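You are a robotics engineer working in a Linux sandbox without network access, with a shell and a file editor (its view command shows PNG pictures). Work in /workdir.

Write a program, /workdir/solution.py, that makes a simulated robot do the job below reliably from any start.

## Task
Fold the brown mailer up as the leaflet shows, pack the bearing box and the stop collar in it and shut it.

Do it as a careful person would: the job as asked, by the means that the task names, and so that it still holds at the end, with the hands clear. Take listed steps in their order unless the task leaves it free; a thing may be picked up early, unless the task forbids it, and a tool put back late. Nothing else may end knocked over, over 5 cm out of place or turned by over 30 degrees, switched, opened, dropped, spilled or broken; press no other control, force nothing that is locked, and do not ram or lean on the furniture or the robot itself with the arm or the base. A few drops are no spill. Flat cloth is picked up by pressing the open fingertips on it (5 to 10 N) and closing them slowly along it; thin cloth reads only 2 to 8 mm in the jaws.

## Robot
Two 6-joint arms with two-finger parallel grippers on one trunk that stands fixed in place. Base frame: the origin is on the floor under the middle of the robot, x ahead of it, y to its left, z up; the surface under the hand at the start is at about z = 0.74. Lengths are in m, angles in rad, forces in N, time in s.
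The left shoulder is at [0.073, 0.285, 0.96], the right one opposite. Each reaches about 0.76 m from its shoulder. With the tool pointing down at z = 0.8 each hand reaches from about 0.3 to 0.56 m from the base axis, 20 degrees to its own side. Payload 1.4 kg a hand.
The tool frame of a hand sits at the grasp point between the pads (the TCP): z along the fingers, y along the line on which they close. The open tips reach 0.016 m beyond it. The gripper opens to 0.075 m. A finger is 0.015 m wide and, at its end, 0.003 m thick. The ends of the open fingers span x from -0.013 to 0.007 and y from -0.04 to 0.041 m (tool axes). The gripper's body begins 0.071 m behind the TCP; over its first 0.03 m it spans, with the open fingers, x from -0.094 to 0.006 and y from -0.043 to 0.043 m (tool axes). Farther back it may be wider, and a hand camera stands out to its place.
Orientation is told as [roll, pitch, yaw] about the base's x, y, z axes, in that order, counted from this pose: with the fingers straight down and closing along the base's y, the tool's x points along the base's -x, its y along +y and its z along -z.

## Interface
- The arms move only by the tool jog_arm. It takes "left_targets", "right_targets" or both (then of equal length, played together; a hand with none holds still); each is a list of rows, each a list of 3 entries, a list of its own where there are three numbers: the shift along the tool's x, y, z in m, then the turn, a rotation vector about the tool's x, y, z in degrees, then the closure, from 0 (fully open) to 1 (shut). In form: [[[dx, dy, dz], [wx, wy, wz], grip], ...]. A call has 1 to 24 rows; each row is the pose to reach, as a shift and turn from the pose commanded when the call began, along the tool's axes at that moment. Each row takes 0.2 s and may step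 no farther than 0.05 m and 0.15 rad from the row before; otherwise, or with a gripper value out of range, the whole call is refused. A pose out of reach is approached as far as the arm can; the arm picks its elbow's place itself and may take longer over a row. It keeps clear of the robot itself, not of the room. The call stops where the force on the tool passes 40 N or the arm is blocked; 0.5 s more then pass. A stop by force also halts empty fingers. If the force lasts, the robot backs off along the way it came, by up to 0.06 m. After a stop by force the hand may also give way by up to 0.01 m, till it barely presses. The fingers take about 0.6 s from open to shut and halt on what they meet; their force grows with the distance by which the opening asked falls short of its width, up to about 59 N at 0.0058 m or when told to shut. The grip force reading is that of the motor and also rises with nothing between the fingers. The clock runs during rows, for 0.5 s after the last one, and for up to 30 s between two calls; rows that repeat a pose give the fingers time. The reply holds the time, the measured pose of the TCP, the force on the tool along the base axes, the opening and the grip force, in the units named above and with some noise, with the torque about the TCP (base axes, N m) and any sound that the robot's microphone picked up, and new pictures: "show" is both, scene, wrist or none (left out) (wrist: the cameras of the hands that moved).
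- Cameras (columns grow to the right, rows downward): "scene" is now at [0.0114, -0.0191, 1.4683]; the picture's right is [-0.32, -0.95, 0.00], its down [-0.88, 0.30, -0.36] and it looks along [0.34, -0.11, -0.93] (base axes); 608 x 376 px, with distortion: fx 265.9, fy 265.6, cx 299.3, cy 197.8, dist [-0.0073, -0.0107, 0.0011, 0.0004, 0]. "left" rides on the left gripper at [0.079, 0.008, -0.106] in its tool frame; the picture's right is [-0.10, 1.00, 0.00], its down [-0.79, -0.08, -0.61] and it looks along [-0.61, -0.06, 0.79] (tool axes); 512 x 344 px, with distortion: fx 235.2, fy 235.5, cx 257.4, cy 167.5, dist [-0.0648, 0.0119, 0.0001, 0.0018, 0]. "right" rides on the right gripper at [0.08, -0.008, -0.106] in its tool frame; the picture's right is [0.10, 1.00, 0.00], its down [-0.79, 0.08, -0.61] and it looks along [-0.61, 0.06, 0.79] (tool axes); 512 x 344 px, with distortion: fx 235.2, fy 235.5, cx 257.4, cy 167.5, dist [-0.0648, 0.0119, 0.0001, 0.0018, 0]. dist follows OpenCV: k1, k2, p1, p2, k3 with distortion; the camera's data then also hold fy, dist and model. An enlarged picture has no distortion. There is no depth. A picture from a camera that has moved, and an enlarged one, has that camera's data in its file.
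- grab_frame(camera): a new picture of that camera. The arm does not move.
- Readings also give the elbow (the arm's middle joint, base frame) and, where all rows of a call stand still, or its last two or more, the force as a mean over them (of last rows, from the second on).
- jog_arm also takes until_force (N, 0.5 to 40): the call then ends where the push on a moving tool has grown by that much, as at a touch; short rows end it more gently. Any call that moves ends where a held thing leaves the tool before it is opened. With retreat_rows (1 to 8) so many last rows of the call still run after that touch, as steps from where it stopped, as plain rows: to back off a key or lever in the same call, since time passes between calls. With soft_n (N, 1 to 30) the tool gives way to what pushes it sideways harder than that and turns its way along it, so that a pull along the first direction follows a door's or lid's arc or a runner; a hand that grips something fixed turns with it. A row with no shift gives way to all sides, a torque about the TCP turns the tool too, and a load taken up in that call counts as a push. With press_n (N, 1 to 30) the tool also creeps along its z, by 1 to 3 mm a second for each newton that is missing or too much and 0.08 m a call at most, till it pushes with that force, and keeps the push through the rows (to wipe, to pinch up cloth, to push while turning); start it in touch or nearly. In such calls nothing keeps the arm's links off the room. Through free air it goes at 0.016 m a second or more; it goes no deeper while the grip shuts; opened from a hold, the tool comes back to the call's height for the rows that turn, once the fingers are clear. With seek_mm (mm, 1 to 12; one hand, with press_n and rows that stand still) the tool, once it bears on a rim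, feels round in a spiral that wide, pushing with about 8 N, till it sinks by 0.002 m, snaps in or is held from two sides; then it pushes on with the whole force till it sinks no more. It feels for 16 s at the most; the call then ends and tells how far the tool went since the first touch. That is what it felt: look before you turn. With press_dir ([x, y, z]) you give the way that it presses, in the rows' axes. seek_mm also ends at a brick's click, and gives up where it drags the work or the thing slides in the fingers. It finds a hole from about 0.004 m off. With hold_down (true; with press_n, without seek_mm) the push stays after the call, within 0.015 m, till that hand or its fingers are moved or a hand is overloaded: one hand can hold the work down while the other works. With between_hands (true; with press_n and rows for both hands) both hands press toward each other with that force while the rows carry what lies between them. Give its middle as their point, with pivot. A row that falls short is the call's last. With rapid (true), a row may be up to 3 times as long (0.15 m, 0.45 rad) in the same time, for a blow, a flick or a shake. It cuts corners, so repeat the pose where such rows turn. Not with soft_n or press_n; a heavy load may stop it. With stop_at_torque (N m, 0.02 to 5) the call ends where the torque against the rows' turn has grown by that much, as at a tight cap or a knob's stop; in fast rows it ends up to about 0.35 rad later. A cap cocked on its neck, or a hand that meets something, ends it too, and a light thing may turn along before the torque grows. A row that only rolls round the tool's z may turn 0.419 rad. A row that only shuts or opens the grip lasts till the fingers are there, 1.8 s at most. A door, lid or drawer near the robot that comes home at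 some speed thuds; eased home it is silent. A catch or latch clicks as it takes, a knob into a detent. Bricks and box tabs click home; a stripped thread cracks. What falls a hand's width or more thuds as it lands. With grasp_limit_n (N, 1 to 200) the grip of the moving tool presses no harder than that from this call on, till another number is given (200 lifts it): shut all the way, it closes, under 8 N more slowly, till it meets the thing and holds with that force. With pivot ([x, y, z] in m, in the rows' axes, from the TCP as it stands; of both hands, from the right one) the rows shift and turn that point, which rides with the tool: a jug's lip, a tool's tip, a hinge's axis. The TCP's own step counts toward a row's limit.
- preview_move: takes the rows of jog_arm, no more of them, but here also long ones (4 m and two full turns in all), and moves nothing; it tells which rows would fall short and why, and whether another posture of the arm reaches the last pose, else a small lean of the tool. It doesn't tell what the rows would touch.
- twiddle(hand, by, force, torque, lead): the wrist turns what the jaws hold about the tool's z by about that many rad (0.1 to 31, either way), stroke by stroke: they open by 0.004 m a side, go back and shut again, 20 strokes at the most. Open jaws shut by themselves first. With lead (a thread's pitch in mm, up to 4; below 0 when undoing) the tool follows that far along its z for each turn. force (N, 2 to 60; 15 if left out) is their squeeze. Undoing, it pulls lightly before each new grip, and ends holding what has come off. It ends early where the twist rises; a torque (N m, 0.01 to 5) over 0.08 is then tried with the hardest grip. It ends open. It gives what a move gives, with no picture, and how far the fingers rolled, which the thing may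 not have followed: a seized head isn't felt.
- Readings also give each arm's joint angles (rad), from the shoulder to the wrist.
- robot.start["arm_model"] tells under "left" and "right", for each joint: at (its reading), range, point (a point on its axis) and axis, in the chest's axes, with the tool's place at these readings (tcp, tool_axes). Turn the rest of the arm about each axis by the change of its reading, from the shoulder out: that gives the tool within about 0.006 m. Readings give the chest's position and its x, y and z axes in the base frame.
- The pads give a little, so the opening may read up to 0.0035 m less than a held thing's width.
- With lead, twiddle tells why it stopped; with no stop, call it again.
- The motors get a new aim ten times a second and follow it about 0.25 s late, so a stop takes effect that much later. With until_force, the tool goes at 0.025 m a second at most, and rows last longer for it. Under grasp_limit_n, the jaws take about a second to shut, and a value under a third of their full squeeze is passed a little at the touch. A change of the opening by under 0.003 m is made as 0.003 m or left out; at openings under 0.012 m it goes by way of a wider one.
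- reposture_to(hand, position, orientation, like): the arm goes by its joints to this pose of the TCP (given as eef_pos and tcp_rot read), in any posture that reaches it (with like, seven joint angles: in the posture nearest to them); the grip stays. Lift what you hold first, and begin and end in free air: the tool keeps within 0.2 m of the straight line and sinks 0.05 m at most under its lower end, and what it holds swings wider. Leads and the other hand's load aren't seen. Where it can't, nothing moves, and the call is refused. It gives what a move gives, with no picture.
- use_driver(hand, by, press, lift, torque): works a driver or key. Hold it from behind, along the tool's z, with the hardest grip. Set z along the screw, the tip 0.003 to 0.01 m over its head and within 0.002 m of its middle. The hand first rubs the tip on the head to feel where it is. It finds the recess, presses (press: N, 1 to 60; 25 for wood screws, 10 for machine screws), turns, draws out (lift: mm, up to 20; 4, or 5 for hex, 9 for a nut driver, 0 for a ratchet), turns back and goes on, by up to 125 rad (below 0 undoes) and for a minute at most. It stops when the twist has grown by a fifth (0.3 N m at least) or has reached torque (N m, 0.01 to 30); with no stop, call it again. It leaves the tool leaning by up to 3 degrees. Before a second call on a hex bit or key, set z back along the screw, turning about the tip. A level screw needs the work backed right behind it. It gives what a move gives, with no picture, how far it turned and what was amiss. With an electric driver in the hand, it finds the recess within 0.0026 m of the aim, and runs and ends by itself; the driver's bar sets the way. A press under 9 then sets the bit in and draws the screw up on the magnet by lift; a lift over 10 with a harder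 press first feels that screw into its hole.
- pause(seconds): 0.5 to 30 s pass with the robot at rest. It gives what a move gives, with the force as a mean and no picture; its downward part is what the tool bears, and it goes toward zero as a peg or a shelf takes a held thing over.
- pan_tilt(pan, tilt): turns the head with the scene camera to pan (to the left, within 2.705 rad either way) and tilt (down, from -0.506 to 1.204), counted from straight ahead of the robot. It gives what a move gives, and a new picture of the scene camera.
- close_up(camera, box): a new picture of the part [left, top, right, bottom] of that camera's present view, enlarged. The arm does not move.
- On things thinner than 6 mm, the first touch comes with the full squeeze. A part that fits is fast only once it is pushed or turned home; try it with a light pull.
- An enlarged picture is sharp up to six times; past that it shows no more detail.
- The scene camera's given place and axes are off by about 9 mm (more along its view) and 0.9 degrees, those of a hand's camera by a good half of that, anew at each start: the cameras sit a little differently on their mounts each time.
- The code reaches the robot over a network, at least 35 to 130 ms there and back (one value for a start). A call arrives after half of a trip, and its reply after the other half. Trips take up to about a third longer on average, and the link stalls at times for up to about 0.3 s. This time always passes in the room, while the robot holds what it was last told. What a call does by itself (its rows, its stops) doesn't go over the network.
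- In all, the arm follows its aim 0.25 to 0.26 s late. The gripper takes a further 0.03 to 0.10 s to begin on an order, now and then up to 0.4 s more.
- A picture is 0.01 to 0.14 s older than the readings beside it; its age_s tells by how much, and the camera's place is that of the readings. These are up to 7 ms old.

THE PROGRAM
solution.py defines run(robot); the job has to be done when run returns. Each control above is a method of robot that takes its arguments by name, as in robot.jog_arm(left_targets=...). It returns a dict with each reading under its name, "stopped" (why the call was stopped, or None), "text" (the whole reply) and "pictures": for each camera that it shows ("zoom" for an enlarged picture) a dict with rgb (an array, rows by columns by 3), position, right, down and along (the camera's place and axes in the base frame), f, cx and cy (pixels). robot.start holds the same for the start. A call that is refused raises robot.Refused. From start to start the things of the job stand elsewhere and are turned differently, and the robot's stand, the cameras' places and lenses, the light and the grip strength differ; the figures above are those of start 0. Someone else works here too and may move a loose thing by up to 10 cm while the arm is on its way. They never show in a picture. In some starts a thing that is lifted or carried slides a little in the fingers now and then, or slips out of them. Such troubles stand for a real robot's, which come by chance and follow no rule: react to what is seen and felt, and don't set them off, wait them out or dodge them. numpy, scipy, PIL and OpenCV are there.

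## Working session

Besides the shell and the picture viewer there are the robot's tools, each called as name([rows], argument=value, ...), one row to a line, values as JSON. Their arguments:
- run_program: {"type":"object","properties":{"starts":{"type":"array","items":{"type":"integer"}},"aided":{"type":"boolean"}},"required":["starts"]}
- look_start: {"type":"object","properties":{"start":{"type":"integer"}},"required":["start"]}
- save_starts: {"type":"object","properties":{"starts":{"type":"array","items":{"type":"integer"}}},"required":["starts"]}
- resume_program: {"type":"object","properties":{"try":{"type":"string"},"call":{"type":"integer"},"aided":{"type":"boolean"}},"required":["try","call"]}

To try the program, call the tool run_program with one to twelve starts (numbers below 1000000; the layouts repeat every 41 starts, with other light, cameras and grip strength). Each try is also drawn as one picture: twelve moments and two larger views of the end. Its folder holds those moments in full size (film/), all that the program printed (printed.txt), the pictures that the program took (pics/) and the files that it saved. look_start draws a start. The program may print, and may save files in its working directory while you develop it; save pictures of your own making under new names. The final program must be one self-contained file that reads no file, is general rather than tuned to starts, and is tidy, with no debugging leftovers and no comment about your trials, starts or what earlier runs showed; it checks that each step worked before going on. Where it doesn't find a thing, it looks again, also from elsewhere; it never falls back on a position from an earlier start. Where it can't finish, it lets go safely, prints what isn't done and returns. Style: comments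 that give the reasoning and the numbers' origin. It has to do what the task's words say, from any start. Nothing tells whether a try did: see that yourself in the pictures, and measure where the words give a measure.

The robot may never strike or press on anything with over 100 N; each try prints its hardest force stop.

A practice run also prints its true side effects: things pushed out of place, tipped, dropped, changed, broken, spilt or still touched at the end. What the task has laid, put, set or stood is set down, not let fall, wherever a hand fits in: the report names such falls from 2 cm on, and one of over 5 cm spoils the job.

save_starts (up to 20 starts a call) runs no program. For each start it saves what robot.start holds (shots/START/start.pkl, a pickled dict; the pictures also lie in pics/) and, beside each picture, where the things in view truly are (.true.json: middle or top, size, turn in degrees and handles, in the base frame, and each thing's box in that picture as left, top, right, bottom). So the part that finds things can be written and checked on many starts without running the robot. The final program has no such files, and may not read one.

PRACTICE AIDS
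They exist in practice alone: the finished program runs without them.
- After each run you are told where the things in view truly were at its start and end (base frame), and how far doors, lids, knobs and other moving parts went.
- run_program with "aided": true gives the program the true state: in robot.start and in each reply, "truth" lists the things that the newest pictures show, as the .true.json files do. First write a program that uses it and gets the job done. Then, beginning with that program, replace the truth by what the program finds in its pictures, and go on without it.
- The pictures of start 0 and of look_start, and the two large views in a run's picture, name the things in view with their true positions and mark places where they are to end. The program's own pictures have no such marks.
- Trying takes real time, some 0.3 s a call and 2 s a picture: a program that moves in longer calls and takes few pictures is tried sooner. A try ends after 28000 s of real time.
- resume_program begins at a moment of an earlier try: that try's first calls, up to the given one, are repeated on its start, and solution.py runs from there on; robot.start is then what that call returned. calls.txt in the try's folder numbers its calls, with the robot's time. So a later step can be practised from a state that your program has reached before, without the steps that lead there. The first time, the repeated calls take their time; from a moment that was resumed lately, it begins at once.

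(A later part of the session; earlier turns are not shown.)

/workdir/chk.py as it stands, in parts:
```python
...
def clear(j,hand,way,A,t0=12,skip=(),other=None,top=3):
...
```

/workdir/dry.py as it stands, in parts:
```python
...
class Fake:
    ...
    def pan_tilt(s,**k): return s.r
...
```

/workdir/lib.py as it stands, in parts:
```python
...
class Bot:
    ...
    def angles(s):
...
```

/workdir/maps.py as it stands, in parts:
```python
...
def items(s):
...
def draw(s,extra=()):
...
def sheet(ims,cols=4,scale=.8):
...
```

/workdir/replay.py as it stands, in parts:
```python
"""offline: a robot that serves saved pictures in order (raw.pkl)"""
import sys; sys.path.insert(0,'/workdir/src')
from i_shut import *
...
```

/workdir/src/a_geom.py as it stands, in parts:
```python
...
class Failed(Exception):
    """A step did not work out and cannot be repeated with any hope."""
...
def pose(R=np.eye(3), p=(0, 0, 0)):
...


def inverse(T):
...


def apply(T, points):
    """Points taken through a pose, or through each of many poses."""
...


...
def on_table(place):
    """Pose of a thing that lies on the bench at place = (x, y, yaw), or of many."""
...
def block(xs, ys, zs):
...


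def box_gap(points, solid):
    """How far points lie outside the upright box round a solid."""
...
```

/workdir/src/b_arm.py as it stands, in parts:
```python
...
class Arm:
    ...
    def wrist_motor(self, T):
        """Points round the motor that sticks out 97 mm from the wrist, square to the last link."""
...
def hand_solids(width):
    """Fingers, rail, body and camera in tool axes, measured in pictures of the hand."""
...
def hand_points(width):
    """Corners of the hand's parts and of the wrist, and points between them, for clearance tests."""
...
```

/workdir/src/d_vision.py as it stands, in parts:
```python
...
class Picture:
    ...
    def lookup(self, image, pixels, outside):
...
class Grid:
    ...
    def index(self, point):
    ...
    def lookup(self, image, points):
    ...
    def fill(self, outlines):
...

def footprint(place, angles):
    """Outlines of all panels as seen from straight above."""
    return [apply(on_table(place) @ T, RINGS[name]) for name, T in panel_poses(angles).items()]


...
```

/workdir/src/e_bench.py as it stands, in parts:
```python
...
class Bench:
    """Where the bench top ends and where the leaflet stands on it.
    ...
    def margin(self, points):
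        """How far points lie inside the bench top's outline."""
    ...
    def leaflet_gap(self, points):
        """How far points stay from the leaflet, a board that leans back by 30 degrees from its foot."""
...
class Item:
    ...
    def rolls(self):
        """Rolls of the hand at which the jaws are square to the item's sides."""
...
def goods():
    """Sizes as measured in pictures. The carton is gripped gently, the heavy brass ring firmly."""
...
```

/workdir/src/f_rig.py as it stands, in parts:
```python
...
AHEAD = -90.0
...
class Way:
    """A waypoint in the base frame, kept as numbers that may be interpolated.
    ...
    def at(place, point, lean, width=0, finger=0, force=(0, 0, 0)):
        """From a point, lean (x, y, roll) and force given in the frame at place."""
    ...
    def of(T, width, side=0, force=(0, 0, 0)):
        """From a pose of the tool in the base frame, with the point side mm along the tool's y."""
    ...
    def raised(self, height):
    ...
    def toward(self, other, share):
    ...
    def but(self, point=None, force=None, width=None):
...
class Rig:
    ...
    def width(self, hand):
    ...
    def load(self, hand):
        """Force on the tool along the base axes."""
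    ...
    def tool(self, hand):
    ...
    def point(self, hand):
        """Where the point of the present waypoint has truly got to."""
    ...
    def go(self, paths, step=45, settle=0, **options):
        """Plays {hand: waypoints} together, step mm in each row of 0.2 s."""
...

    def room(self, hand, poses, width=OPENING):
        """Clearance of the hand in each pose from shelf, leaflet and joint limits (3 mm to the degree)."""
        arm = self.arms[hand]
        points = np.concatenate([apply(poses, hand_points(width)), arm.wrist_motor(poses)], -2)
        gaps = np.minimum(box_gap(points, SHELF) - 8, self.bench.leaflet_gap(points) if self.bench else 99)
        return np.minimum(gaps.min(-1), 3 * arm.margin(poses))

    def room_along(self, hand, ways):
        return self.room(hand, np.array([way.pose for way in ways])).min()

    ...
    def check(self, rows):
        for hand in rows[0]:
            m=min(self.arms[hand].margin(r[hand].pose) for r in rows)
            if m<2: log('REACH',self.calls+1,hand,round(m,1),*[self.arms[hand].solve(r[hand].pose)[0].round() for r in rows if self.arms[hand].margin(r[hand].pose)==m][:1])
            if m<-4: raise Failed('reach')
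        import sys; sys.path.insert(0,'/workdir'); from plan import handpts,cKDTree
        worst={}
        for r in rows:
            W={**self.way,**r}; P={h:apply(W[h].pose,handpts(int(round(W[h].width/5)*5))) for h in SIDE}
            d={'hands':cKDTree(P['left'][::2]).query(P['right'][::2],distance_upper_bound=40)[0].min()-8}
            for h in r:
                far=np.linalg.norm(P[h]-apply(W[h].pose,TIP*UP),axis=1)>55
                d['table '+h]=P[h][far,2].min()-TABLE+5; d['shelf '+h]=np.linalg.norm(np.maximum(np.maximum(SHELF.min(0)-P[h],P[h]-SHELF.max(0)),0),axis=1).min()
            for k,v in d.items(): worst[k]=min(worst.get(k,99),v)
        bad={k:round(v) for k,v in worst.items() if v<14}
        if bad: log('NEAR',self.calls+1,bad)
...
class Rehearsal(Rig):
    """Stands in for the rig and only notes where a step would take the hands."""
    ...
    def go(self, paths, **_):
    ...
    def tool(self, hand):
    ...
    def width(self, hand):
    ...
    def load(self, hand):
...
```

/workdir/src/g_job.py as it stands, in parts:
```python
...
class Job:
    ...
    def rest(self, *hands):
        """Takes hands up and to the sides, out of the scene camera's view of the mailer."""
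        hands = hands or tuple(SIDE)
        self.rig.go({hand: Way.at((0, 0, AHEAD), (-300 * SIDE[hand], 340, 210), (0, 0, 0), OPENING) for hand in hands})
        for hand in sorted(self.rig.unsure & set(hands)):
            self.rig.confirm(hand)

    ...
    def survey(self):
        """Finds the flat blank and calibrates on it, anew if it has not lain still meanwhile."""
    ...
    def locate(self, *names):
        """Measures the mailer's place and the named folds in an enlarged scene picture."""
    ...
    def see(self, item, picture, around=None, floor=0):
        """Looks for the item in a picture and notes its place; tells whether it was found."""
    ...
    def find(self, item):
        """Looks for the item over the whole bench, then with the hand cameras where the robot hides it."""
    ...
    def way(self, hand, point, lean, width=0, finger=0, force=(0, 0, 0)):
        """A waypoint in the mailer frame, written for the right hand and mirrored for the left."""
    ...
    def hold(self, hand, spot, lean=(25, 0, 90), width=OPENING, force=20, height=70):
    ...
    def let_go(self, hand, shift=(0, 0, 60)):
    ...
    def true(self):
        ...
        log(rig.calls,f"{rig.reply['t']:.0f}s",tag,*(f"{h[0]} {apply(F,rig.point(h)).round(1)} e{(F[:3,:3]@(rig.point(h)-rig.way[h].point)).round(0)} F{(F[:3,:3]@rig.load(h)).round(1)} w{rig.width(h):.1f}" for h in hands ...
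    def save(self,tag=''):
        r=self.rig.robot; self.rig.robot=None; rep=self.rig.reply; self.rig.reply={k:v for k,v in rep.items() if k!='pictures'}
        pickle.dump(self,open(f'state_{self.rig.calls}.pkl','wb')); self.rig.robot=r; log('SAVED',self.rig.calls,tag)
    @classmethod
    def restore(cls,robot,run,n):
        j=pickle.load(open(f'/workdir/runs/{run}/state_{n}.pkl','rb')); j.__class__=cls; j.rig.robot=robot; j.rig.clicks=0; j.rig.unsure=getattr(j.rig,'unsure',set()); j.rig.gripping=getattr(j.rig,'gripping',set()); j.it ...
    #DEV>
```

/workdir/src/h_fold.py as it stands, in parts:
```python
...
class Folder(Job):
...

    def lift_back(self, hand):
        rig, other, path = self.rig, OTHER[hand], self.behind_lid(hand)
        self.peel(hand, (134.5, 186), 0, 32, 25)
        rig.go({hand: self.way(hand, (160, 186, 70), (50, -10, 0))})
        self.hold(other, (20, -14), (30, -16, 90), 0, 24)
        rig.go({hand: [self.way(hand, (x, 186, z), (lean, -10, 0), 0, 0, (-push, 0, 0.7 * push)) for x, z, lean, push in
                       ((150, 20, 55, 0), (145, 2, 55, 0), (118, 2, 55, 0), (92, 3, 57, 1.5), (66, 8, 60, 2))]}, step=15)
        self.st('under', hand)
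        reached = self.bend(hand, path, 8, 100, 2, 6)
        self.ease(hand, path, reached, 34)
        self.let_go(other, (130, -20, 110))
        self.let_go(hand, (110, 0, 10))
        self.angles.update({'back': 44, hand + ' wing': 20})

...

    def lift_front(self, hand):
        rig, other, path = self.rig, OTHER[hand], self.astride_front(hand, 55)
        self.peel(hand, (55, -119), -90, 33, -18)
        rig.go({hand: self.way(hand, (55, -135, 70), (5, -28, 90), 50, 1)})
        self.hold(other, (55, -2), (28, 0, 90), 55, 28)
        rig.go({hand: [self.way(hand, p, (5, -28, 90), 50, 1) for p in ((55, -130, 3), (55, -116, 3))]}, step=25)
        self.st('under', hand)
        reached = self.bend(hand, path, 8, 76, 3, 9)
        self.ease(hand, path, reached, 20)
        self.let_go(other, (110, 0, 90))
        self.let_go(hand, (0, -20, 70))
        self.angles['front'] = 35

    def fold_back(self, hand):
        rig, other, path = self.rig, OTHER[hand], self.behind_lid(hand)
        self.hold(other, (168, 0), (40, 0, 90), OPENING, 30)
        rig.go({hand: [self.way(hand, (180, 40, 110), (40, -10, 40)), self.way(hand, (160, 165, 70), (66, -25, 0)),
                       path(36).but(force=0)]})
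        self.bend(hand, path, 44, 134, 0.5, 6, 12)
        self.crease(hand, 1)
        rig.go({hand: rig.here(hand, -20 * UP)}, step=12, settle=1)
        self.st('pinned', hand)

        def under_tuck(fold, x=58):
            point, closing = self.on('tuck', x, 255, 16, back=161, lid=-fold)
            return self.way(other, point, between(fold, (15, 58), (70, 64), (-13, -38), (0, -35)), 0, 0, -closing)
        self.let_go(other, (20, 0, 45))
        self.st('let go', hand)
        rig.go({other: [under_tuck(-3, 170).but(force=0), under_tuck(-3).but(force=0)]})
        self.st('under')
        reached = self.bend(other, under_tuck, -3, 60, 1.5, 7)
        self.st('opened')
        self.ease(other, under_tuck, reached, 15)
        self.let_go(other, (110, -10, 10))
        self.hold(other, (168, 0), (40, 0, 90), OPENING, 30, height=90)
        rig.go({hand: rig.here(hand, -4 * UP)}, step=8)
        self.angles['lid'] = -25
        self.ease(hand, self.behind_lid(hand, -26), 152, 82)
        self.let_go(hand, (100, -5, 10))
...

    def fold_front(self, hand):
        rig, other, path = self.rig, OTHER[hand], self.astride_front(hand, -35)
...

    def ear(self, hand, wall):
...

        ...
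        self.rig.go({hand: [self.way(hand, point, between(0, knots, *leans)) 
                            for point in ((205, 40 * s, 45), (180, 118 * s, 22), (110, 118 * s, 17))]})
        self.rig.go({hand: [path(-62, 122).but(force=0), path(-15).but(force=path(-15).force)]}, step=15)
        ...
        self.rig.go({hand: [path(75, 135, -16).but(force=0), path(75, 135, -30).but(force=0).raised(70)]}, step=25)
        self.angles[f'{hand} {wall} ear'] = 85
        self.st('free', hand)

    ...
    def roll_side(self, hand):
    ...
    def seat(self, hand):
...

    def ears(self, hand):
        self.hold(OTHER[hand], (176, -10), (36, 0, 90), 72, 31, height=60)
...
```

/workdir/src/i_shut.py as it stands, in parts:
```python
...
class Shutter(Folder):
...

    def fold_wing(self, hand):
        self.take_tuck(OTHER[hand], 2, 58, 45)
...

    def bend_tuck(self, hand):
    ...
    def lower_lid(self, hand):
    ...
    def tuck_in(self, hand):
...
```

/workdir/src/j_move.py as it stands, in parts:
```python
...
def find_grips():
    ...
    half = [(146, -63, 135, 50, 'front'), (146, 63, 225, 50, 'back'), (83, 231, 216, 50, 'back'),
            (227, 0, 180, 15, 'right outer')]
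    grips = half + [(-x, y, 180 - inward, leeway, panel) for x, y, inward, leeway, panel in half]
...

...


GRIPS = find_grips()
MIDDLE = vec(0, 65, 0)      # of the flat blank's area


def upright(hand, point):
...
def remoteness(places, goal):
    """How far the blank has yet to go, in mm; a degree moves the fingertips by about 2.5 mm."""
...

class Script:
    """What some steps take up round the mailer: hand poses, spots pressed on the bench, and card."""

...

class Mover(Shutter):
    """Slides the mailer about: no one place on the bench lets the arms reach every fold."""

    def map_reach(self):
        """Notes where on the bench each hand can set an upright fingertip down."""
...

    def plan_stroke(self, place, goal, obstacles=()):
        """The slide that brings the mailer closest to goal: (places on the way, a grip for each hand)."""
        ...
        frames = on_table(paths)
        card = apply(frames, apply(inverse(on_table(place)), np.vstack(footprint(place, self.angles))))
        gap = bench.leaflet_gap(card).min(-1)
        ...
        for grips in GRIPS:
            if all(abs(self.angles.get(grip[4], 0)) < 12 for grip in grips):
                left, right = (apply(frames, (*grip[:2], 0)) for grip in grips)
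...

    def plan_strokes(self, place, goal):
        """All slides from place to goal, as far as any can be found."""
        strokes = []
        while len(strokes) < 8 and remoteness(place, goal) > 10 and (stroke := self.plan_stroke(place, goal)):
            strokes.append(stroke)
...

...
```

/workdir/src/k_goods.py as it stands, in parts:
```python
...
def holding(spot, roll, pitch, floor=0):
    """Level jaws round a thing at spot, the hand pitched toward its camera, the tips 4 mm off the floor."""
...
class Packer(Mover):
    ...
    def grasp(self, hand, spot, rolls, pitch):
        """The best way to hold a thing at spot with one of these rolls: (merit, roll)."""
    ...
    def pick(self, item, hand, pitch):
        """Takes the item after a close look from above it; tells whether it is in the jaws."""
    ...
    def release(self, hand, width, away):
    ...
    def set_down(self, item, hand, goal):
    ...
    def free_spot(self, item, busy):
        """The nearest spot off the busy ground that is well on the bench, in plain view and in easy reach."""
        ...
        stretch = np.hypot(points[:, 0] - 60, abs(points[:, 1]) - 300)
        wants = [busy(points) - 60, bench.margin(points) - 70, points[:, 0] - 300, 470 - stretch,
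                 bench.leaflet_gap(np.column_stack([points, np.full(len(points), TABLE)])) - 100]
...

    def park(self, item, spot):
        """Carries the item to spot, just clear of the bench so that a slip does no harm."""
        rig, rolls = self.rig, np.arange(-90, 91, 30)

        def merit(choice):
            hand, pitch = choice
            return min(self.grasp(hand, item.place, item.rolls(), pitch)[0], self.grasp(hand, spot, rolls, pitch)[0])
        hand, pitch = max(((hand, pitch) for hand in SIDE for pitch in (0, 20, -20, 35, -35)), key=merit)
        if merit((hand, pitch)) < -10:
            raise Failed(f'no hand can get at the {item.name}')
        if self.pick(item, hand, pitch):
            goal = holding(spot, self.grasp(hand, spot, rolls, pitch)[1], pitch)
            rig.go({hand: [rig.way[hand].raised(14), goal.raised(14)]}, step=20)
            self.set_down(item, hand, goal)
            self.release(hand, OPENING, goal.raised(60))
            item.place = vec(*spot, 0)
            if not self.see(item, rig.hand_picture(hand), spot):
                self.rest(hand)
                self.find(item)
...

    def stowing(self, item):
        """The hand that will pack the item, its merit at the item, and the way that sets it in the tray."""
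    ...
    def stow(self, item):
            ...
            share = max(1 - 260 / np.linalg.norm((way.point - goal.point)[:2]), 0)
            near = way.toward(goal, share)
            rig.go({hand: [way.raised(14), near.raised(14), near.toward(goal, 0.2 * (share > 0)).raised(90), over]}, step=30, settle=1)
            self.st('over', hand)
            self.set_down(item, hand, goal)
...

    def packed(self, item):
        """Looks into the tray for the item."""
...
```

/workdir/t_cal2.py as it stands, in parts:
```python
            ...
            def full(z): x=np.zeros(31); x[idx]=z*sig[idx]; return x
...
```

```bash
cd /workdir; python3 - <<'E'
p='src/j_move.py'; s=open(p).read()
old=s[s.index("class Script:"):s.index("class Mover(")]
new='''def thinned(things, keys):
    """One of the things for each rounded key."""
    return things[np.unique(np.round(keys), axis=0, return_index=True)[1]]


class Script:
    """What a step takes up round the mailer: hand poses, card, and spots that need bench under them."""

    def __init__(self, job, step, angles):
        double, frame = copy(job), inverse(on_table(job.place))
        double.rig, double.angles = Rehearsal(job.rig), dict(angles)
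        double.rest = double.locate = lambda *_: None
        getattr(double, step[0])(*step[1:])
        self.step, self.angles, self.poses = step, double.angles, {}
        for hand, ways in double.rig.noted.items():
            poses = frame @ np.array([way.pose for way in ways])
            self.poses[hand] = thinned(poses, np.hstack([poses[:, :3, 3] / 8, 12 * poses[:, :3, 0], 12 * poses[:, :3, 2]]))
        tips = apply(frame, [way.point for ways in double.rig.noted.values() for way in ways])
        self.feet = np.vstack([tips[tips[:, 2] < 8], RINGS['base']])
        self.card = apply(frame, np.vstack(footprint(job.place, angles)))
        hands = apply(np.vstack(list(self.poses.values())), hand_points(OPENING)).reshape(-1, 3)
        hands = hands[np.hypot(hands[:, 0] / 2, hands[:, 1]) > 90]      # the rest is far from shelf and leaflet
        self.hands = thinned(hands, hands / 14)

    def room(self, rig, places, floor=-25):
        """Least clearance in mm with the mailer at each place. Places below floor are spared further tests."""
        if len(places) > 1000:
            return np.concatenate([self.room(rig, part, floor) for part in np.array_split(places, len(places) // 500)])
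        tests = [lambda F, hand=hand: 3 * rig.arms[hand].margin(F[:, None] @ self.poses[hand]) for hand in SIDE]
        tests += [lambda F: rig.bench.margin(apply(F, self.feet)), lambda F: rig.bench.leaflet_gap(apply(F, self.card)),
                  lambda F: rig.gap(apply(F, self.hands))]
        tests += [lambda F, hand=hand: rig.gap(rig.arms[hand].wrist_motor(F[:, None] @ self.poses[hand])).min(-1)
                  for hand in SIDE]
        frames, room = on_table(places), np.full(len(places), np.inf)
        for test in tests:
            left = room > floor
            if left.any():
                room[left] = np.minimum(room[left], test(frames[left]).min(-1))
        return room

    def low_parts(self, place):
        """Outlines of all that comes near enough to the bench to brush one of the goods."""
        outlines, hand = footprint(place, {}), np.vstack([hand_points(OPENING), *hand_solids(OPENING)[:8]])
        for points in apply(on_table(place) @ np.vstack(list(self.poses.values())), hand):
            low = points[points[:, 2] < TABLE + 40, :2]
            if len(low):
                outlines.append(cv2.convexHull(low.astype(np.float32))[:, 0])
        return outlines


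# Places worth trying. Near yaw -90 the steps that need both arms far out leave little leeway.
PLACES = block(range(290, 471, 10), range(-120, 121, 15), (-125, -115, -106, *range(-100, -79, 2), -74, -65, -55))
ROOMY = 12      # mm of clearance to plan with: slides end up to 5 mm off, and the mailer creeps


'''
s=s.replace(old,new)
s=s.replace('''    def plan_stroke(self''','''    def choose_place(self, scripts, near):
        """The place that serves the most of the coming steps: (place, its clearance, how many it serves)."""
        places, least, count = PLACES, np.full(len(PLACES), np.inf), 0
        for script in scripts:
            room = np.minimum(least, script.room(self.rig, places, -25 if count == 0 else 0))
            good = room >= (min(ROOMY, room.max()) if count == 0 else min(ROOMY, least.max()))
            if not good.any():
                break
            places, least, count = places[good], room[good], count + 1
        best = np.argmax(np.minimum(least, 30) - 0.03 * remoteness(places, near))
        return places[best], least[best], count

    def plan_stroke(self''')
s=s.replace("def plan_stroke(self, place, goal, obstacles=()):","def plan_stroke(self, place, angles, goal, obstacles=()):").replace("footprint(place, self.angles)","footprint(place, angles)").replace("abs(self.angles.get(grip[4], 0))","abs(angles.get(grip[4], 0))")
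s=s.replace("def plan_strokes(self, place, goal):","def plan_strokes(self, place, angles, goal):").replace("self.plan_stroke(place, goal))","self.plan_stroke(place, angles, goal))")
s=s.replace("(227, 0, 180, 15, 'right outer')","(227, 0, 180, 15, None)")
open(p,'w').write(s)

p='src/f_rig.py'; s=open(p).read()
old=s[s.index("    def room(self, hand"):s.index("    def room_along")]
new='''    def gap(self, points):
        """How far points stay from the leaflet and, less the 8 mm that the robot insists on, from its shelf."""
        return np.minimum(box_gap(points, SHELF) - 8, self.bench.leaflet_gap(points))

    def room(self, hand, poses, width=OPENING):
        """Clearance of the hand in each pose from shelf, leaflet and joint limits (3 mm to the degree)."""
        arm = self.arms[hand]
        points = np.concatenate([apply(poses, hand_points(width)), arm.wrist_motor(poses)], -2)
        return np.minimum(self.gap(points).min(-1), 3 * arm.margin(poses))

'''
s=s.replace(old,new); open(p,'w').write(s)

p='src/h_fold.py'; s=open(p).read()
s=s[:s.index("    def ears(self")]+'''    def ear_in(self, hand, wall):
        self.hold(OTHER[hand], (176, -10), (36, 0, 90), 72, 31, height=60)
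        self.ear(hand, wall)
        self.let_go(OTHER[hand], (50, 0, 80))

    def side_wall(self, hand):
        self.roll_side(hand)
        self.seat(hand)
'''
s=s.replace("(180, 118 * s, 22), (110, 118 * s, 17)","(180, 112 * s, 22), (110, 112 * s, 17)")
open(p,'w').write(s)

p='src/i_shut.py'; s=open(p).read()
s+='''
    def shut(self, hand):
        self.bend_tuck(hand)
        self.rest(hand)
        self.locate('lid', 'tuck')
        self.lower_lid(hand)
        self.rest(hand)
        self.locate('lid', 'tuck')
        self.tuck_in(hand)
        self.let_go(OTHER[hand], (40, 0, 60))
'''
open(p,'w').write(s)

p='src/g_job.py'; s=open(p).read()
old=s[s.index("    def save(self"):s.index("    #DEV>")]
s=s.replace(old,'''    def save(self,tag=''):
        j=copy(self); j.rig=copy(self.rig); r=j.rig; r.robot=None; r.reply={k:v for k,v in r.reply.items() if k!='pictures'}; r.pictures=[]
        r.calibration=copy(r.calibration); r.calibration.sights=[]
        pickle.dump(j,open(f'state_{r.calls}.pkl','wb')); log('SAVED',r.calls,tag,f"{r.reply['t']:.0f}s")
    @classmethod
    def restore(cls,robot,run,n):
        j=pickle.load(open(f'/workdir/runs/{run}/state_{n}.pkl','rb')); j.__class__=cls; j.rig.robot=robot; return j
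''')
open(p,'w').write(s)
E
cat > src/l_run.py <<'E'
from k_goods import *  #DEV


# ---------------------------------------------------------------- the whole job

def steps_for(worker):
    """The leaflet's steps in order; the goods go in before the first wing is folded."""
    other = OTHER[worker]
    return [('lift_back', worker), ('lift_front', worker), ('fold_back', worker), ('fold_front', worker),
            ('ear_in', worker, 'back'), ('ear_in', other, 'back'), ('ear_in', worker, 'front'), ('ear_in', other, 'front'),
            ('side_wall', other), ('side_wall', worker),
            ('fold_wing', other), ('fold_wing', worker), ('shut', worker)]


def aims(name, hand, wall=None):
    """The folds that are measured after a step, with the range in which each has to stand."""
    return {'lift_back': {'back': (33, 120)},
            'lift_front': {'front': (22, 120), 'back': (30, 120)},
            'fold_back': {'back': (84, 115), 'lid': (-45, -8), 'front': (15, 120)},
            'fold_front': {'front': (84, 115), 'back': (80, 115), 'lid': (-45, 0)},
            'ear_in': {f'{hand} {wall} ear': (50, 120), 'front': (76, 115), 'back': (76, 115)},
            'side_wall': {f'{hand} outer': (78, 102), 'lid': (-45, 20)},
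            'fold_wing': {f'{hand} wing': (80, 120), 'lid': (-45, 20), 'tuck': (-30, 120)},
            'shut': {'lid': (85, 105)}}[name]


class Foreman(Packer):
    """Plans where each step is done, has it done, and checks it before the next."""

    def plan(self, worker):
        """Goes through the job in thought: (rating, scripts, outlines of the ground that it takes up)."""
        scripts, states = [], [{}]
        for step in steps_for(worker):
            scripts.append(Script(self, step, states[-1]))
            states.append(scripts[-1].angles)
        place, done, rating, ground = self.place, 0, 0, []
        while done < len(scripts):
            goal, room, count = self.choose_place(scripts[done:], place)
            strokes = self.plan_strokes(place, states[done], goal) if 'right outer' not in states[done] else []
            log('plan', worker, scripts[done].step, goal, round(room), count, len(strokes))
            for path, grips in strokes:
                for frame, spot in zip(on_table(path), path):
                    ground += footprint(spot, {})
                    ground += [apply(frame, block((-25, 25), (-25, 25), (0,))[[0, 1, 3, 2]] + (*grip[:2], 0)) for grip in grips.values()]
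            for script in scripts[done:done + count]:
                if script.step[0] not in ('fold_wing', 'shut'):
                    ground += script.low_parts(goal)
            rating += min(room, 15) - 20 - 3 * max(-room, 0)
            place, done = goal, done + count
        return rating, scripts, ground

    def retreat(self):
        """Opens the jaws a little and draws each hand back along its fingers, then rests."""
        rig = self.rig
        rig.gripping.clear()
        for hand in sorted(SIDE, key=lambda hand: -rig.point(hand)[2]):
            here = Way.of(rig.tool(hand), min(rig.width(hand) + 16 * (rig.width(hand) > 1), OPENING))
            back = here.but(here.point - 70 * here.pose[:3, 2])
            if here.point[2] < TABLE + 195 or abs(here.point[1]) < 250:
                try:
                    rig.go({hand: [here] * 3 + [back, back.raised(max(TABLE + 130 - back.point[2], 0))]}, step=25, grasp_limit_n=200)
                except Missed:
                    pass
        self.rest()

    def attempt(self, action, *arguments):
        """Does something; if a move is stopped, gets clear so that the state can be looked at."""
        try:
            action(*arguments)
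            self.rest()
            return True
        except Missed as trouble:
            log('MISSED', action.__name__, trouble)
            self.retreat()
            return False

    def clear_ground(self, ground):
        """Parks the goods where neither blank nor hands will touch them."""
        grid = self.rig.bench.grid
        distance = grid.distance(grid.fill(ground))
        for item in self.items:
            for tries in range(6):
                if grid.lookup(distance, item.place) > 45 and self.stowing(item)[1] > 5:
                    break
                spot = self.free_spot(item, lambda points: grid.lookup(distance, points))
                log('park', item.name, item.place, spot, grid.lookup(distance, spot))
                if np.linalg.norm(spot - item.place[:2]) < 20:
                    break
                if not self.attempt(self.park, item, spot):
                    self.find(item)
            else:
                raise Failed(f'the {item.name} could not be moved out of the way')

    def make_room(self, scripts):
        """Moves the mailer unless the next step has room where it is."""
        goal = None
        for _ in range(10):
            room = scripts[0].room(self.rig, self.place[None])[0]
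            if room > 2 and (goal is None or remoteness(self.place, goal) < 25):
                break
            if goal is None:
                goal, best, _ = self.choose_place(scripts, self.place)
            log('make room', round(room), goal, round(best))
            if room > best - 6 and remoteness(self.place, goal) < 25:
                break
            if any(self.angles.get(f'{hand} outer', 0) > 45 for hand in SIDE):
                self.attempt(self.drag, goal)
            elif stroke := self.plan_stroke(self.place, self.angles, goal, [item.place for item in self.items]):
                self.attempt(self.slide, *stroke)
            else:
                break
            self.locate()
        log('room', scripts[0].step, round(room))
        if room < -12:
            raise Failed('there is no room on the bench for the next fold')

    def fold(self, scripts):
        """Has the next step done, up to three times, until the folds stand as they should."""
        name, *arguments = scripts[0].step
        ranges = aims(name, *arguments)
        for _ in range(2):
            self.make_room(scripts)
            self.save(f'before {name}')  #DEV
            self.attempt(getattr(self, name), *arguments)
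            self.locate(*ranges)
            if all(low <= self.angles[fold] <= high for fold, (low, high) in ranges.items()):
                log('DONE', scripts[0].step, {k: round(self.angles[k]) for k in ranges}, self.true())
                return
            log('NOT DONE', scripts[0].step, {k: round(self.angles[k]) for k in ranges}, self.true())
            raise Failed('dev stop')  #DEV
        raise Failed(f'the step {name} did not succeed')

    def pack(self, item):
        for _ in range(6):
            if self.stowing(item)[1] < -5:
                ground = self.rig.bench.grid.distance(self.rig.bench.grid.fill(footprint(self.place, {})))
                self.attempt(self.park, item, self.free_spot(item, lambda points: self.rig.bench.grid.lookup(ground, points) - 60))
            elif not self.attempt(self.stow, item):
                self.locate()
                if not self.packed(item):
                    self.find(item)
            self.locate()
            if self.packed(item):
                return
        raise Failed(f'the {item.name} could not be packed')

    def prepare(self):
        self.survey()
        for item in self.items:
            if not self.see(item, self.rig.overview):
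                self.find(item)
        self.rest()
        self.map_reach()
        _, self.scripts, ground = max((self.plan(worker) for worker in ('right', 'left')), key=lambda plan: plan[0])
        self.clear_ground(ground)
        self.locate()

    def work(self, first=0):
        for k in range(first, len(self.scripts)):
            self.k = k  #DEV
            if k == 10:
                self.make_room(self.scripts[k:])
                self.save('before pack')  #DEV
                for item in self.items:
                    if not self.packed(item):
                        self.pack(item)
            self.fold(self.scripts[k:])
E
cat > /tmp/m8.py <<'E'
import sys,time; sys.path.insert(0,'/workdir'); sys.path.insert(0,'/workdir/src')
from l_run import *
import i_shut,dev,maps,l_run; i_shut.Packer=Packer
ims=[]
for s in range(10):
    j=pickle.load(open(f'surv/{s}.pkl','rb')); j.__class__=Foreman; rig=j.rig; rig.bench=Bench(rig.overview,j.place); j.angles={}; j.items=goods()
    for it in j.items: it.place=vec(*maps.items(s)[it.name],0)
    t=time.time(); j.map_reach(); out=[]; l_run.log=lambda *a:out.append(f'{a[3].astype(int)}{a[4]}x{a[5]}/{a[6]}')
    P=[]
    for h in('right','left'): out.append('\n   '+h[0]); P.append(j.plan(h)); out.append(round(P[-1][0]))
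    _,sc,ground=max(P,key=lambda p:p[0]); g=rig.bench.grid; D=g.distance(g.fill(ground))
    sp=[j.free_spot(it,lambda p:g.lookup(D,p)) for it in j.items]
    print(s,j.place.round(),round(time.time()-t),*out,[(g.lookup(D,it.place).round(),p,g.lookup(D,p).round()) for it,p in zip(j.items,sp)])
    rig.bench.from_leaflet=1-rig.bench.behind_leaflet*1; maps.B[s]=(rig.bench,j.place); im=maps.draw(s); M=(D<=0)[:250,30:420][::-1,::-1]; im[M]=im[M]*.7+(0,60,0)
    for p in sp: i=g.index(p); cv2.circle(im,(int(419-i[1]),int(249-i[0])),7,(0,0,255),2)
    ims.append(im)
maps.sheet(ims,4,.8)
E
python3 /tmp/m8.py
```

```text
0 [355. -94. -20.] 7 
   r [320 -30 -94]33x1/1 [ 460  -15 -106]25x4/1 [390 -15 -92]19x8/1 -15 
   l [330 -45 -65]33x1/1 [440  15 -88]14x9/1 [380   0 -90]21x3/0 -16 [(12.0, array([300, 380]), 68.0), (77.0, array([ 300, -400]), 62.0)]
1 [ 280.  -21. -105.] 7 
   r [ 320  -15 -106]35x1/1 [440 -30 -92]14x9/1 [400 -30 -94]18x3/0 -16 
   l [320 -45 -86]33x1/1 [470  90 -74]28x4/1 [400 -30 -94]16x8/1 -15 [(13.0, array([300, 340]), 60.0), (6.0, array([ 500, -420]), 62.0)]
2 [ 300.  -71. -122.] 5 
   r [ 320  -75 -115]30x1/1 [440 -30 -94]12x9/0 [370 -15 -92]21x3/0 -18 
   l [320 -45 -86]33x1/1 [440   0 -88]14x9/1 [370 -15 -92]22x3/0 -16 [(4.0, array([300, 360]), 62.0), (95.0, array([ 340, -420]), 103.0)]
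3 [ 408.    6. -103.] 8 
   r [ 370   30 -115]36x1/1 [ 470   15 -106]35x1/1 [ 420   45 -100]24x3/1 [410 -15 -90]14x6/1 [360 -90 -98]24x2/0 -26 
   l [370  15 -80]30x1/1 [470  60 -80]32x4/0 [400  45 -92]19x4/0 [370 -45 -96]13x4/0 -22 [(-46.0, array([ 340, -400]), 103.0), (-22.0, array([ 300, -340]), 71.0)]
4 [ 376. -136.   38.] 9 
   r [320 -75 -94]33x1/2 [ 460   15 -106]21x4/1 [400   0 -90]18x8/1 -15 
   l [450 120 -74]16x5/2 [400   0 -90]19x8/1 -10 [(-84.0, array([300, 380]), 61.0), (114.0, array([ 300, -420]), 104.0)]
5 [ 238.   14. -115.] 9 
   r [ 300   75 -100]11x1/1 [450 105 -96]20x1/1 [ 410  -75 -115]22x3/1 [380 -15 -92]13x8/1 -26 
   l [320 120 -65]27x1/1 [450 105 -80]13x4/0 [ 420 -120  -98]17x5/1 [370 -45 -96]18x3/0 -22 [(39.0, array([300, 460]), 64.0), (-34.0, array([ 360, -540]), 73.0)]
6 [466. -63. -77.] 7 
   r [410 -75 -98]31x1/1 [ 470  -75 -100]24x4/1 [390  15 -88]18x8/1 -15 
   l [430 120 -74]29x1/1 [470  75 -80]24x4/1 [390  15 -88]17x8/1 -15 [(8.0, array([520, 400]), 62.0), (12.0, array([ 480, -460]), 60.0)]
7 [ 310. -179. -107.] 10 
   r [ 300 -120 -106]18x1/1 [460  75 -94]30x1/0 [ 410  -30 -100]13x4/1 [400  15 -88]18x7/1 -22 
   l [330  15 -65]33x1/2 [460  90 -80]27x4/1 [390  15 -88]19x8/1 -15 [(-14.0, array([300, 400]), 62.0), (120.0, array([ 460, -480]), 112.0)]
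8 [ 377. -188.  -69.] 6 
   r [ 360 -120 -100]31x1/1 [450 -45 -96]20x9/1 [370 -45 -98]20x3/0 -15 
   l [340 -60 -74]36x1/1 [450   0 -88]23x9/1 [370  15 -88]21x3/0 -15 [(-58.0, array([400, 340]), 62.0), (-33.0, array([ 480, -480]), 72.0)]
9 [336.  14. -95.] 8 
   r [330  15 -96]36x1/0 [ 470  -90 -100]33x4/1 [390 -15 -92]19x8/1 -15 
   l [330  15 -90]34x1/1 [440  30 -88]12x9/1 [400  15 -88]20x3/0 -18 [(-29.0, array([440, 400]), 62.0), (-129.0, array([ 340, -420]), 61.0)]
```

View /workdir/v/m.png

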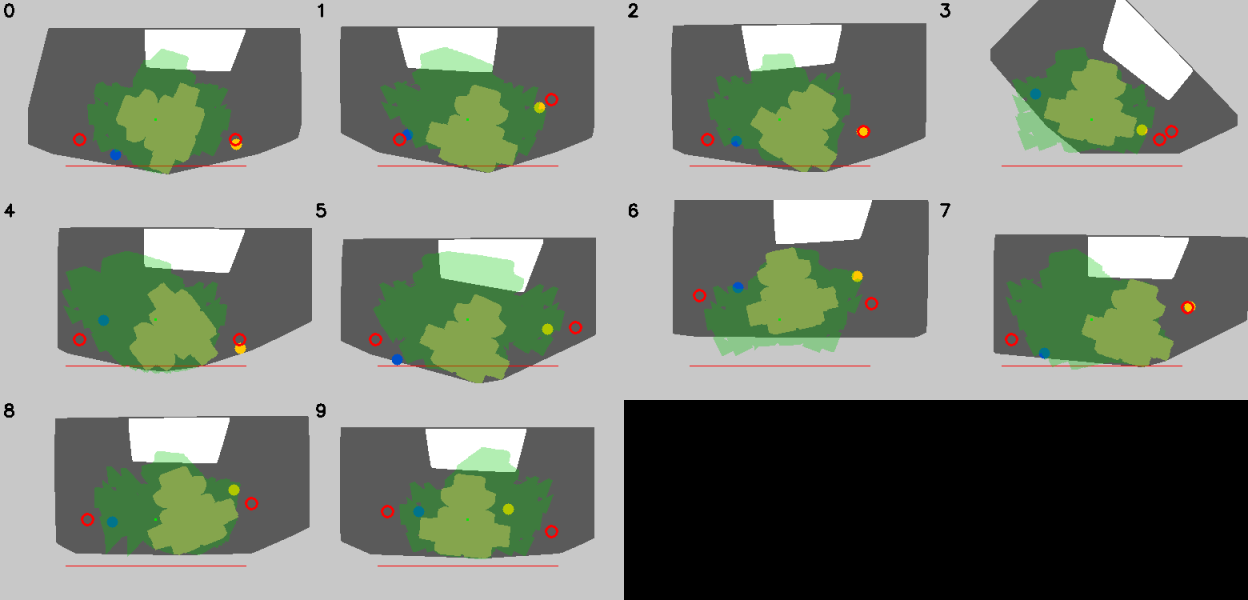

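```bash
cd /workdir; python3 - <<'E'
p='src/j_move.py'; s=open(p).read()
s=s.replace('''        self.card = apply(frame, np.vstack(footprint(job.place, angles)))
''','''        self.card, self.before = apply(frame, np.vstack(footprint(job.place, angles))), angles
''')
s=s.replace("outlines, hand = footprint(place, {}), np.vstack","outlines, hand = low_card(place, self.before), np.vstack")
s=s.replace("TABLE + 40, :2]","TABLE + LOW, :2]")
s=s.replace('''def thinned(''','''def low_card(place, angles):
    return [ring for ring in footprint(place, angles) if ring[:, 2].min() < TABLE + LOW]


def thinned(''')
s=s.replace("MIDDLE = vec(0, 65, 0)      # of the flat blank's area\n","MIDDLE = vec(0, 65, 0)      # of the flat blank's area\nLOW = 34                    # what stays higher than this passes well over the goods\n")
s=s.replace('''        places, least, count = PLACES, np.full(len(PLACES), np.inf), 0
''','''        # The side flaps' ends must stay in reach there, or the mailer could not be slid on from it.
        ends = [self.spots.lookup(self.reach[hand], apply(on_table(PLACES), (-227 * s, 0, 0))) for hand, s in SIDE.items()]
        places = PLACES[np.minimum(*ends) >= min(20, np.minimum(*ends).max())]
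        least, count = np.full(len(places), np.inf), 0
''')
open(p,'w').write(s)
p='src/l_run.py'; s=open(p).read()
s=s.replace("ground += footprint(spot, {})","ground += low_card(spot, states[done])")
s=s.replace('''            log('plan',''','''            if 'right outer' not in states[done]:
                rating -= max(remoteness(strokes[-1][0][-1] if strokes else place, goal) - 10, 0)
            log('plan',''')
open(p,'w').write(s)
p='src/k_goods.py'; s=open(p).read()
s=s.replace("470 - stretch","500 - stretch")
old=s[s.index("        rig, rolls = self.rig, np.arange(-90, 91, 30)"):s.index("            self.set_down(item, hand, goal)\n            self.release(hand, OPENING")]
new='''        rig, rolls = self.rig, np.arange(-90, 91, 30)
        choices = [(hand, pitch) for hand in SIDE for pitch in (0, 20, -20, 35, -35)]
        at_item = [self.grasp(hand, item.place, item.rolls(), pitch)[0] for hand, pitch in choices]
        # A spot beyond the reach of the hand that gets at the item takes a stop between the arms.
        for spot in (spot, vec(self.place[0], 0)):
            merits = np.minimum(at_item, [self.grasp(hand, spot, rolls, pitch)[0] for hand, pitch in choices])
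            if merits.max() > min(0, max(at_item) - 5):
                break
        if merits.max() < -10:
            raise Failed(f'no hand can get at the {item.name}')
        hand, pitch = choices[merits.argmax()]
        if self.pick(item, hand, pitch):
            goal = holding(spot, self.grasp(hand, spot, rolls, pitch)[1], pitch)
            height = self.carrying_height(item, spot)
            rig.go({hand: [rig.way[hand].raised(height), goal.raised(height)]}, step=20)
'''
s=s.replace(old,new)
s=s.replace('''    def park(self''','''    def carrying_height(self, item, spot):
        """Just clear of the bench, where a slip does no harm, unless the other item lies in the way."""
        line = np.linspace(item.place[:2], spot[:2], 30)
        gap = min(np.linalg.norm(line - other.place[:2], axis=1).min() for other in self.items if other is not item)
        return 14 if gap > 90 else 36

    def park(self''').replace('''        """Carries the item to spot, just clear of the bench so that a slip does no harm."""\n''','')
s=s.replace('''            near = way.toward(goal, share)
            rig.go({hand: [way.raised(14), near.raised(14),''','''            near = way.toward(goal, share)
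            height = self.carrying_height(item, near.point)
            rig.go({hand: [way.raised(height), near.raised(height),''')
open(p,'w').write(s)
E
python3 /tmp/m8.py | cut -c1-250
cat > solution.py <<'E'
import sys; sys.path.insert(0,'/workdir/src')
from l_run import *
def run(robot):
    j=Foreman(robot)
    try:
        j.prepare(); j.work(); log('FINISHED')
    except Exception:
        import traceback; log(traceback.format_exc()[-700:])
    finally:
        robot.pan_tilt(pan=2.5,tilt=-0.5)
E
```

```text
0 [355. -94. -20.] 8 
   r [320 -30 -94]33x1/1 [ 460  -15 -106]25x4/1 [390 -15 -92]19x8/1 -15 
   l [330 -45 -65]33x1/1 [440  15 -88]14x9/1 [380   0 -90]21x3/0 -16 [(18.0, array([300, 360]), 66.0), (81.0, array([ 300, -400]), 62.0)]
1 [ 280.  -21. -105.] 8 
   r [ 320  -15 -106]35x1/1 [440 -30 -92]14x9/1 [400 -30 -94]18x3/0 -16 
   l [320 -45 -86]33x1/1 [470  90 -74]28x4/1 [400 -30 -94]16x8/1 -15 [(20.0, array([300, 340]), 68.0), (6.0, array([ 500, -420]), 62.0)]
2 [ 300.  -71. -122.] 5 
   r [ 320  -90 -100]38x1/1 [440 -30 -94]12x9/1 [370 -15 -92]21x3/0 -18 
   l [320 -45 -86]33x1/1 [440   0 -88]14x9/1 [370 -15 -92]22x3/0 -16 [(4.0, array([300, 360]), 70.0), (106.0, array([ 340, -420]), 110.0)]
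3 [ 408.    6. -103.] 6 
   r [ 370   30 -115]36x1/1 [ 470   15 -106]35x1/1 [ 420   45 -100]24x3/1 [410 -15 -90]14x6/1 [360 -90 -98]24x2/0 -26 
   l [340 -15 -98]0x1/1 [460  15 -80]27x4/1 [ 400   30 -100]29x2/1 [470  45 -94]27x3/1 [360 -45 -96]16x3/0 -40 [(13.0, array([560, 320]), 42.0), (-22.0, array([ 320, -380]), 60.0)]
4 [ 376. -136.   38.] 8 
   r [320 -75 -94]33x1/2 [ 460   15 -106]21x4/1 [400   0 -90]18x8/1 -15 
   l [450 120 -74]16x5/2 [400   0 -90]19x8/1 -10 [(-84.0, array([300, 380]), 61.0), (114.0, array([ 300, -420]), 104.0)]
5 [ 238.   14. -115.] 8 
   r [ 300   75 -100]11x1/1 [450 105 -96]20x1/1 [ 410  -75 -115]22x3/1 [380 -15 -92]13x8/1 -26 
   l [300 120 -84]13x1/1 [450 105 -80]13x4/1 [ 420 -120  -98]17x5/1 [370 -45 -96]18x3/0 -24 [(34.0, array([300, 440]), 68.0), (-34.0, array([ 360, -540]), 73.0)]
6 [466. -63. -77.] 7 
   r [410 -75 -98]31x1/1 [ 470  -75 -100]24x4/1 [390  15 -88]18x8/1 -15 
   l [430 120 -74]29x1/1 [470  75 -80]24x4/1 [390  15 -88]17x8/1 -15 [(8.0, array([540, 380]), 60.0), (12.0, array([ 520, -480]), 68.0)]
7 [ 310. -179. -107.] 9 
   r [ 310   75 -100]24x1/1 [460  75 -94]30x1/1 [ 410  -30 -100]13x4/1 [400  15 -88]18x7/1 -22 
   l [320  90 -82]34x1/1 [460  90 -80]27x4/1 [390  15 -88]19x8/1 -15 [(8.0, array([300, 420]), 76.0), (120.0, array([ 460, -480]), 112.0)]
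8 [ 377. -188.  -69.] 5 
   r [ 360 -120 -100]31x1/1 [450 -45 -96]20x9/1 [370 -45 -98]20x3/0 -15 
   l [340 -60 -74]36x1/1 [450   0 -88]23x9/1 [370  15 -88]21x3/0 -15 [(-48.0, array([360, 320]), 62.0), (-28.0, array([ 520, -480]), 68.0)]
9 [336.  14. -95.] 8 
   r [330  15 -96]36x1/0 [ 470  -90 -100]33x4/1 [390 -15 -92]19x8/1 -15 
   l [330  15 -90]34x1/1 [440  30 -88]12x9/1 [400  15 -88]20x3/0 -18 [(-29.0, array([540, 360]), 62.0), (-122.0, array([ 340, -420]), 61.0)]
```

```bash
cd /workdir; python3 - <<'E'
p='src/g_job.py'; s=open(p).read()
s=s.replace('''        hands = hands or tuple(SIDE)
        self.rig.go({hand: Way.at((0, 0, AHEAD), (-300 * SIDE[hand], 340, 210), (0, 0, 0), OPENING) for hand in hands})
''','''        hands, middle = hands or tuple(SIDE), (0, np.clip(self.place[1], -110, 110), AHEAD)
        self.rig.go({hand: Way.at(middle, (-300 * SIDE[hand], 340, 210), (0, 0, 0), OPENING) for hand in hands})
''')
open(p,'w').write(s)
E
cat > sm <<'E'
#!/bin/bash
# sm RUN [tail]: one line per start with the steps done, then the tail of the log
for d in $(ls -d /workdir/runs/$1_start* | sort -V); do echo "== $(basename $d) done=$(grep -c '^DONE' $d/log.txt) missed=$(grep -c '^MISSED' $d/log.txt) notdone=$(grep -c '^NOT DONE' $d/log.txt) $(tail -1 $d/calls.txt | cut -c1-14)"; tr -s ' ' < $d/log.txt | sed 's/\[ /[/g; s/ \]/]/g; s/\. / /g; s/\.\]/]/g' | grep -E "${Y:-^(NOT DONE|MISSED|STOP|FINISHED|REACH|[a-z_]*\.?Failed|[A-Za-z]*Error)}" | tail -${2:-3} | cut -c1-${W:-200}; done; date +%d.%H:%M
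E
chmod +x sm; cat > lg <<'E'
#!/bin/bash
# lg RUN_START from_pattern [n]: log from the last match of the pattern
f=/workdir/runs/$1/log.txt; n=$(grep -n -E "$2" $f | tail -1 | cut -d: -f1); tail -n +${n:-1} $f | tr -s ' ' | sed 's/\[ /[/g; s/ \]/]/g; s/\. / /g; s/\.\]/]/g' | sed -E 's/ [A-Za-z]+=-?[012]\b//g; s/ ([LR][IO]W|[LR]WT)=(8[6-9]|9[0-3])//g' | grep -v -E "${X:-^NOTHING}" | head -${3:-40} | cut -c1-${W:-200}
E
chmod +x lg; python3 -c "import solution"
```

```text
(no output)
```

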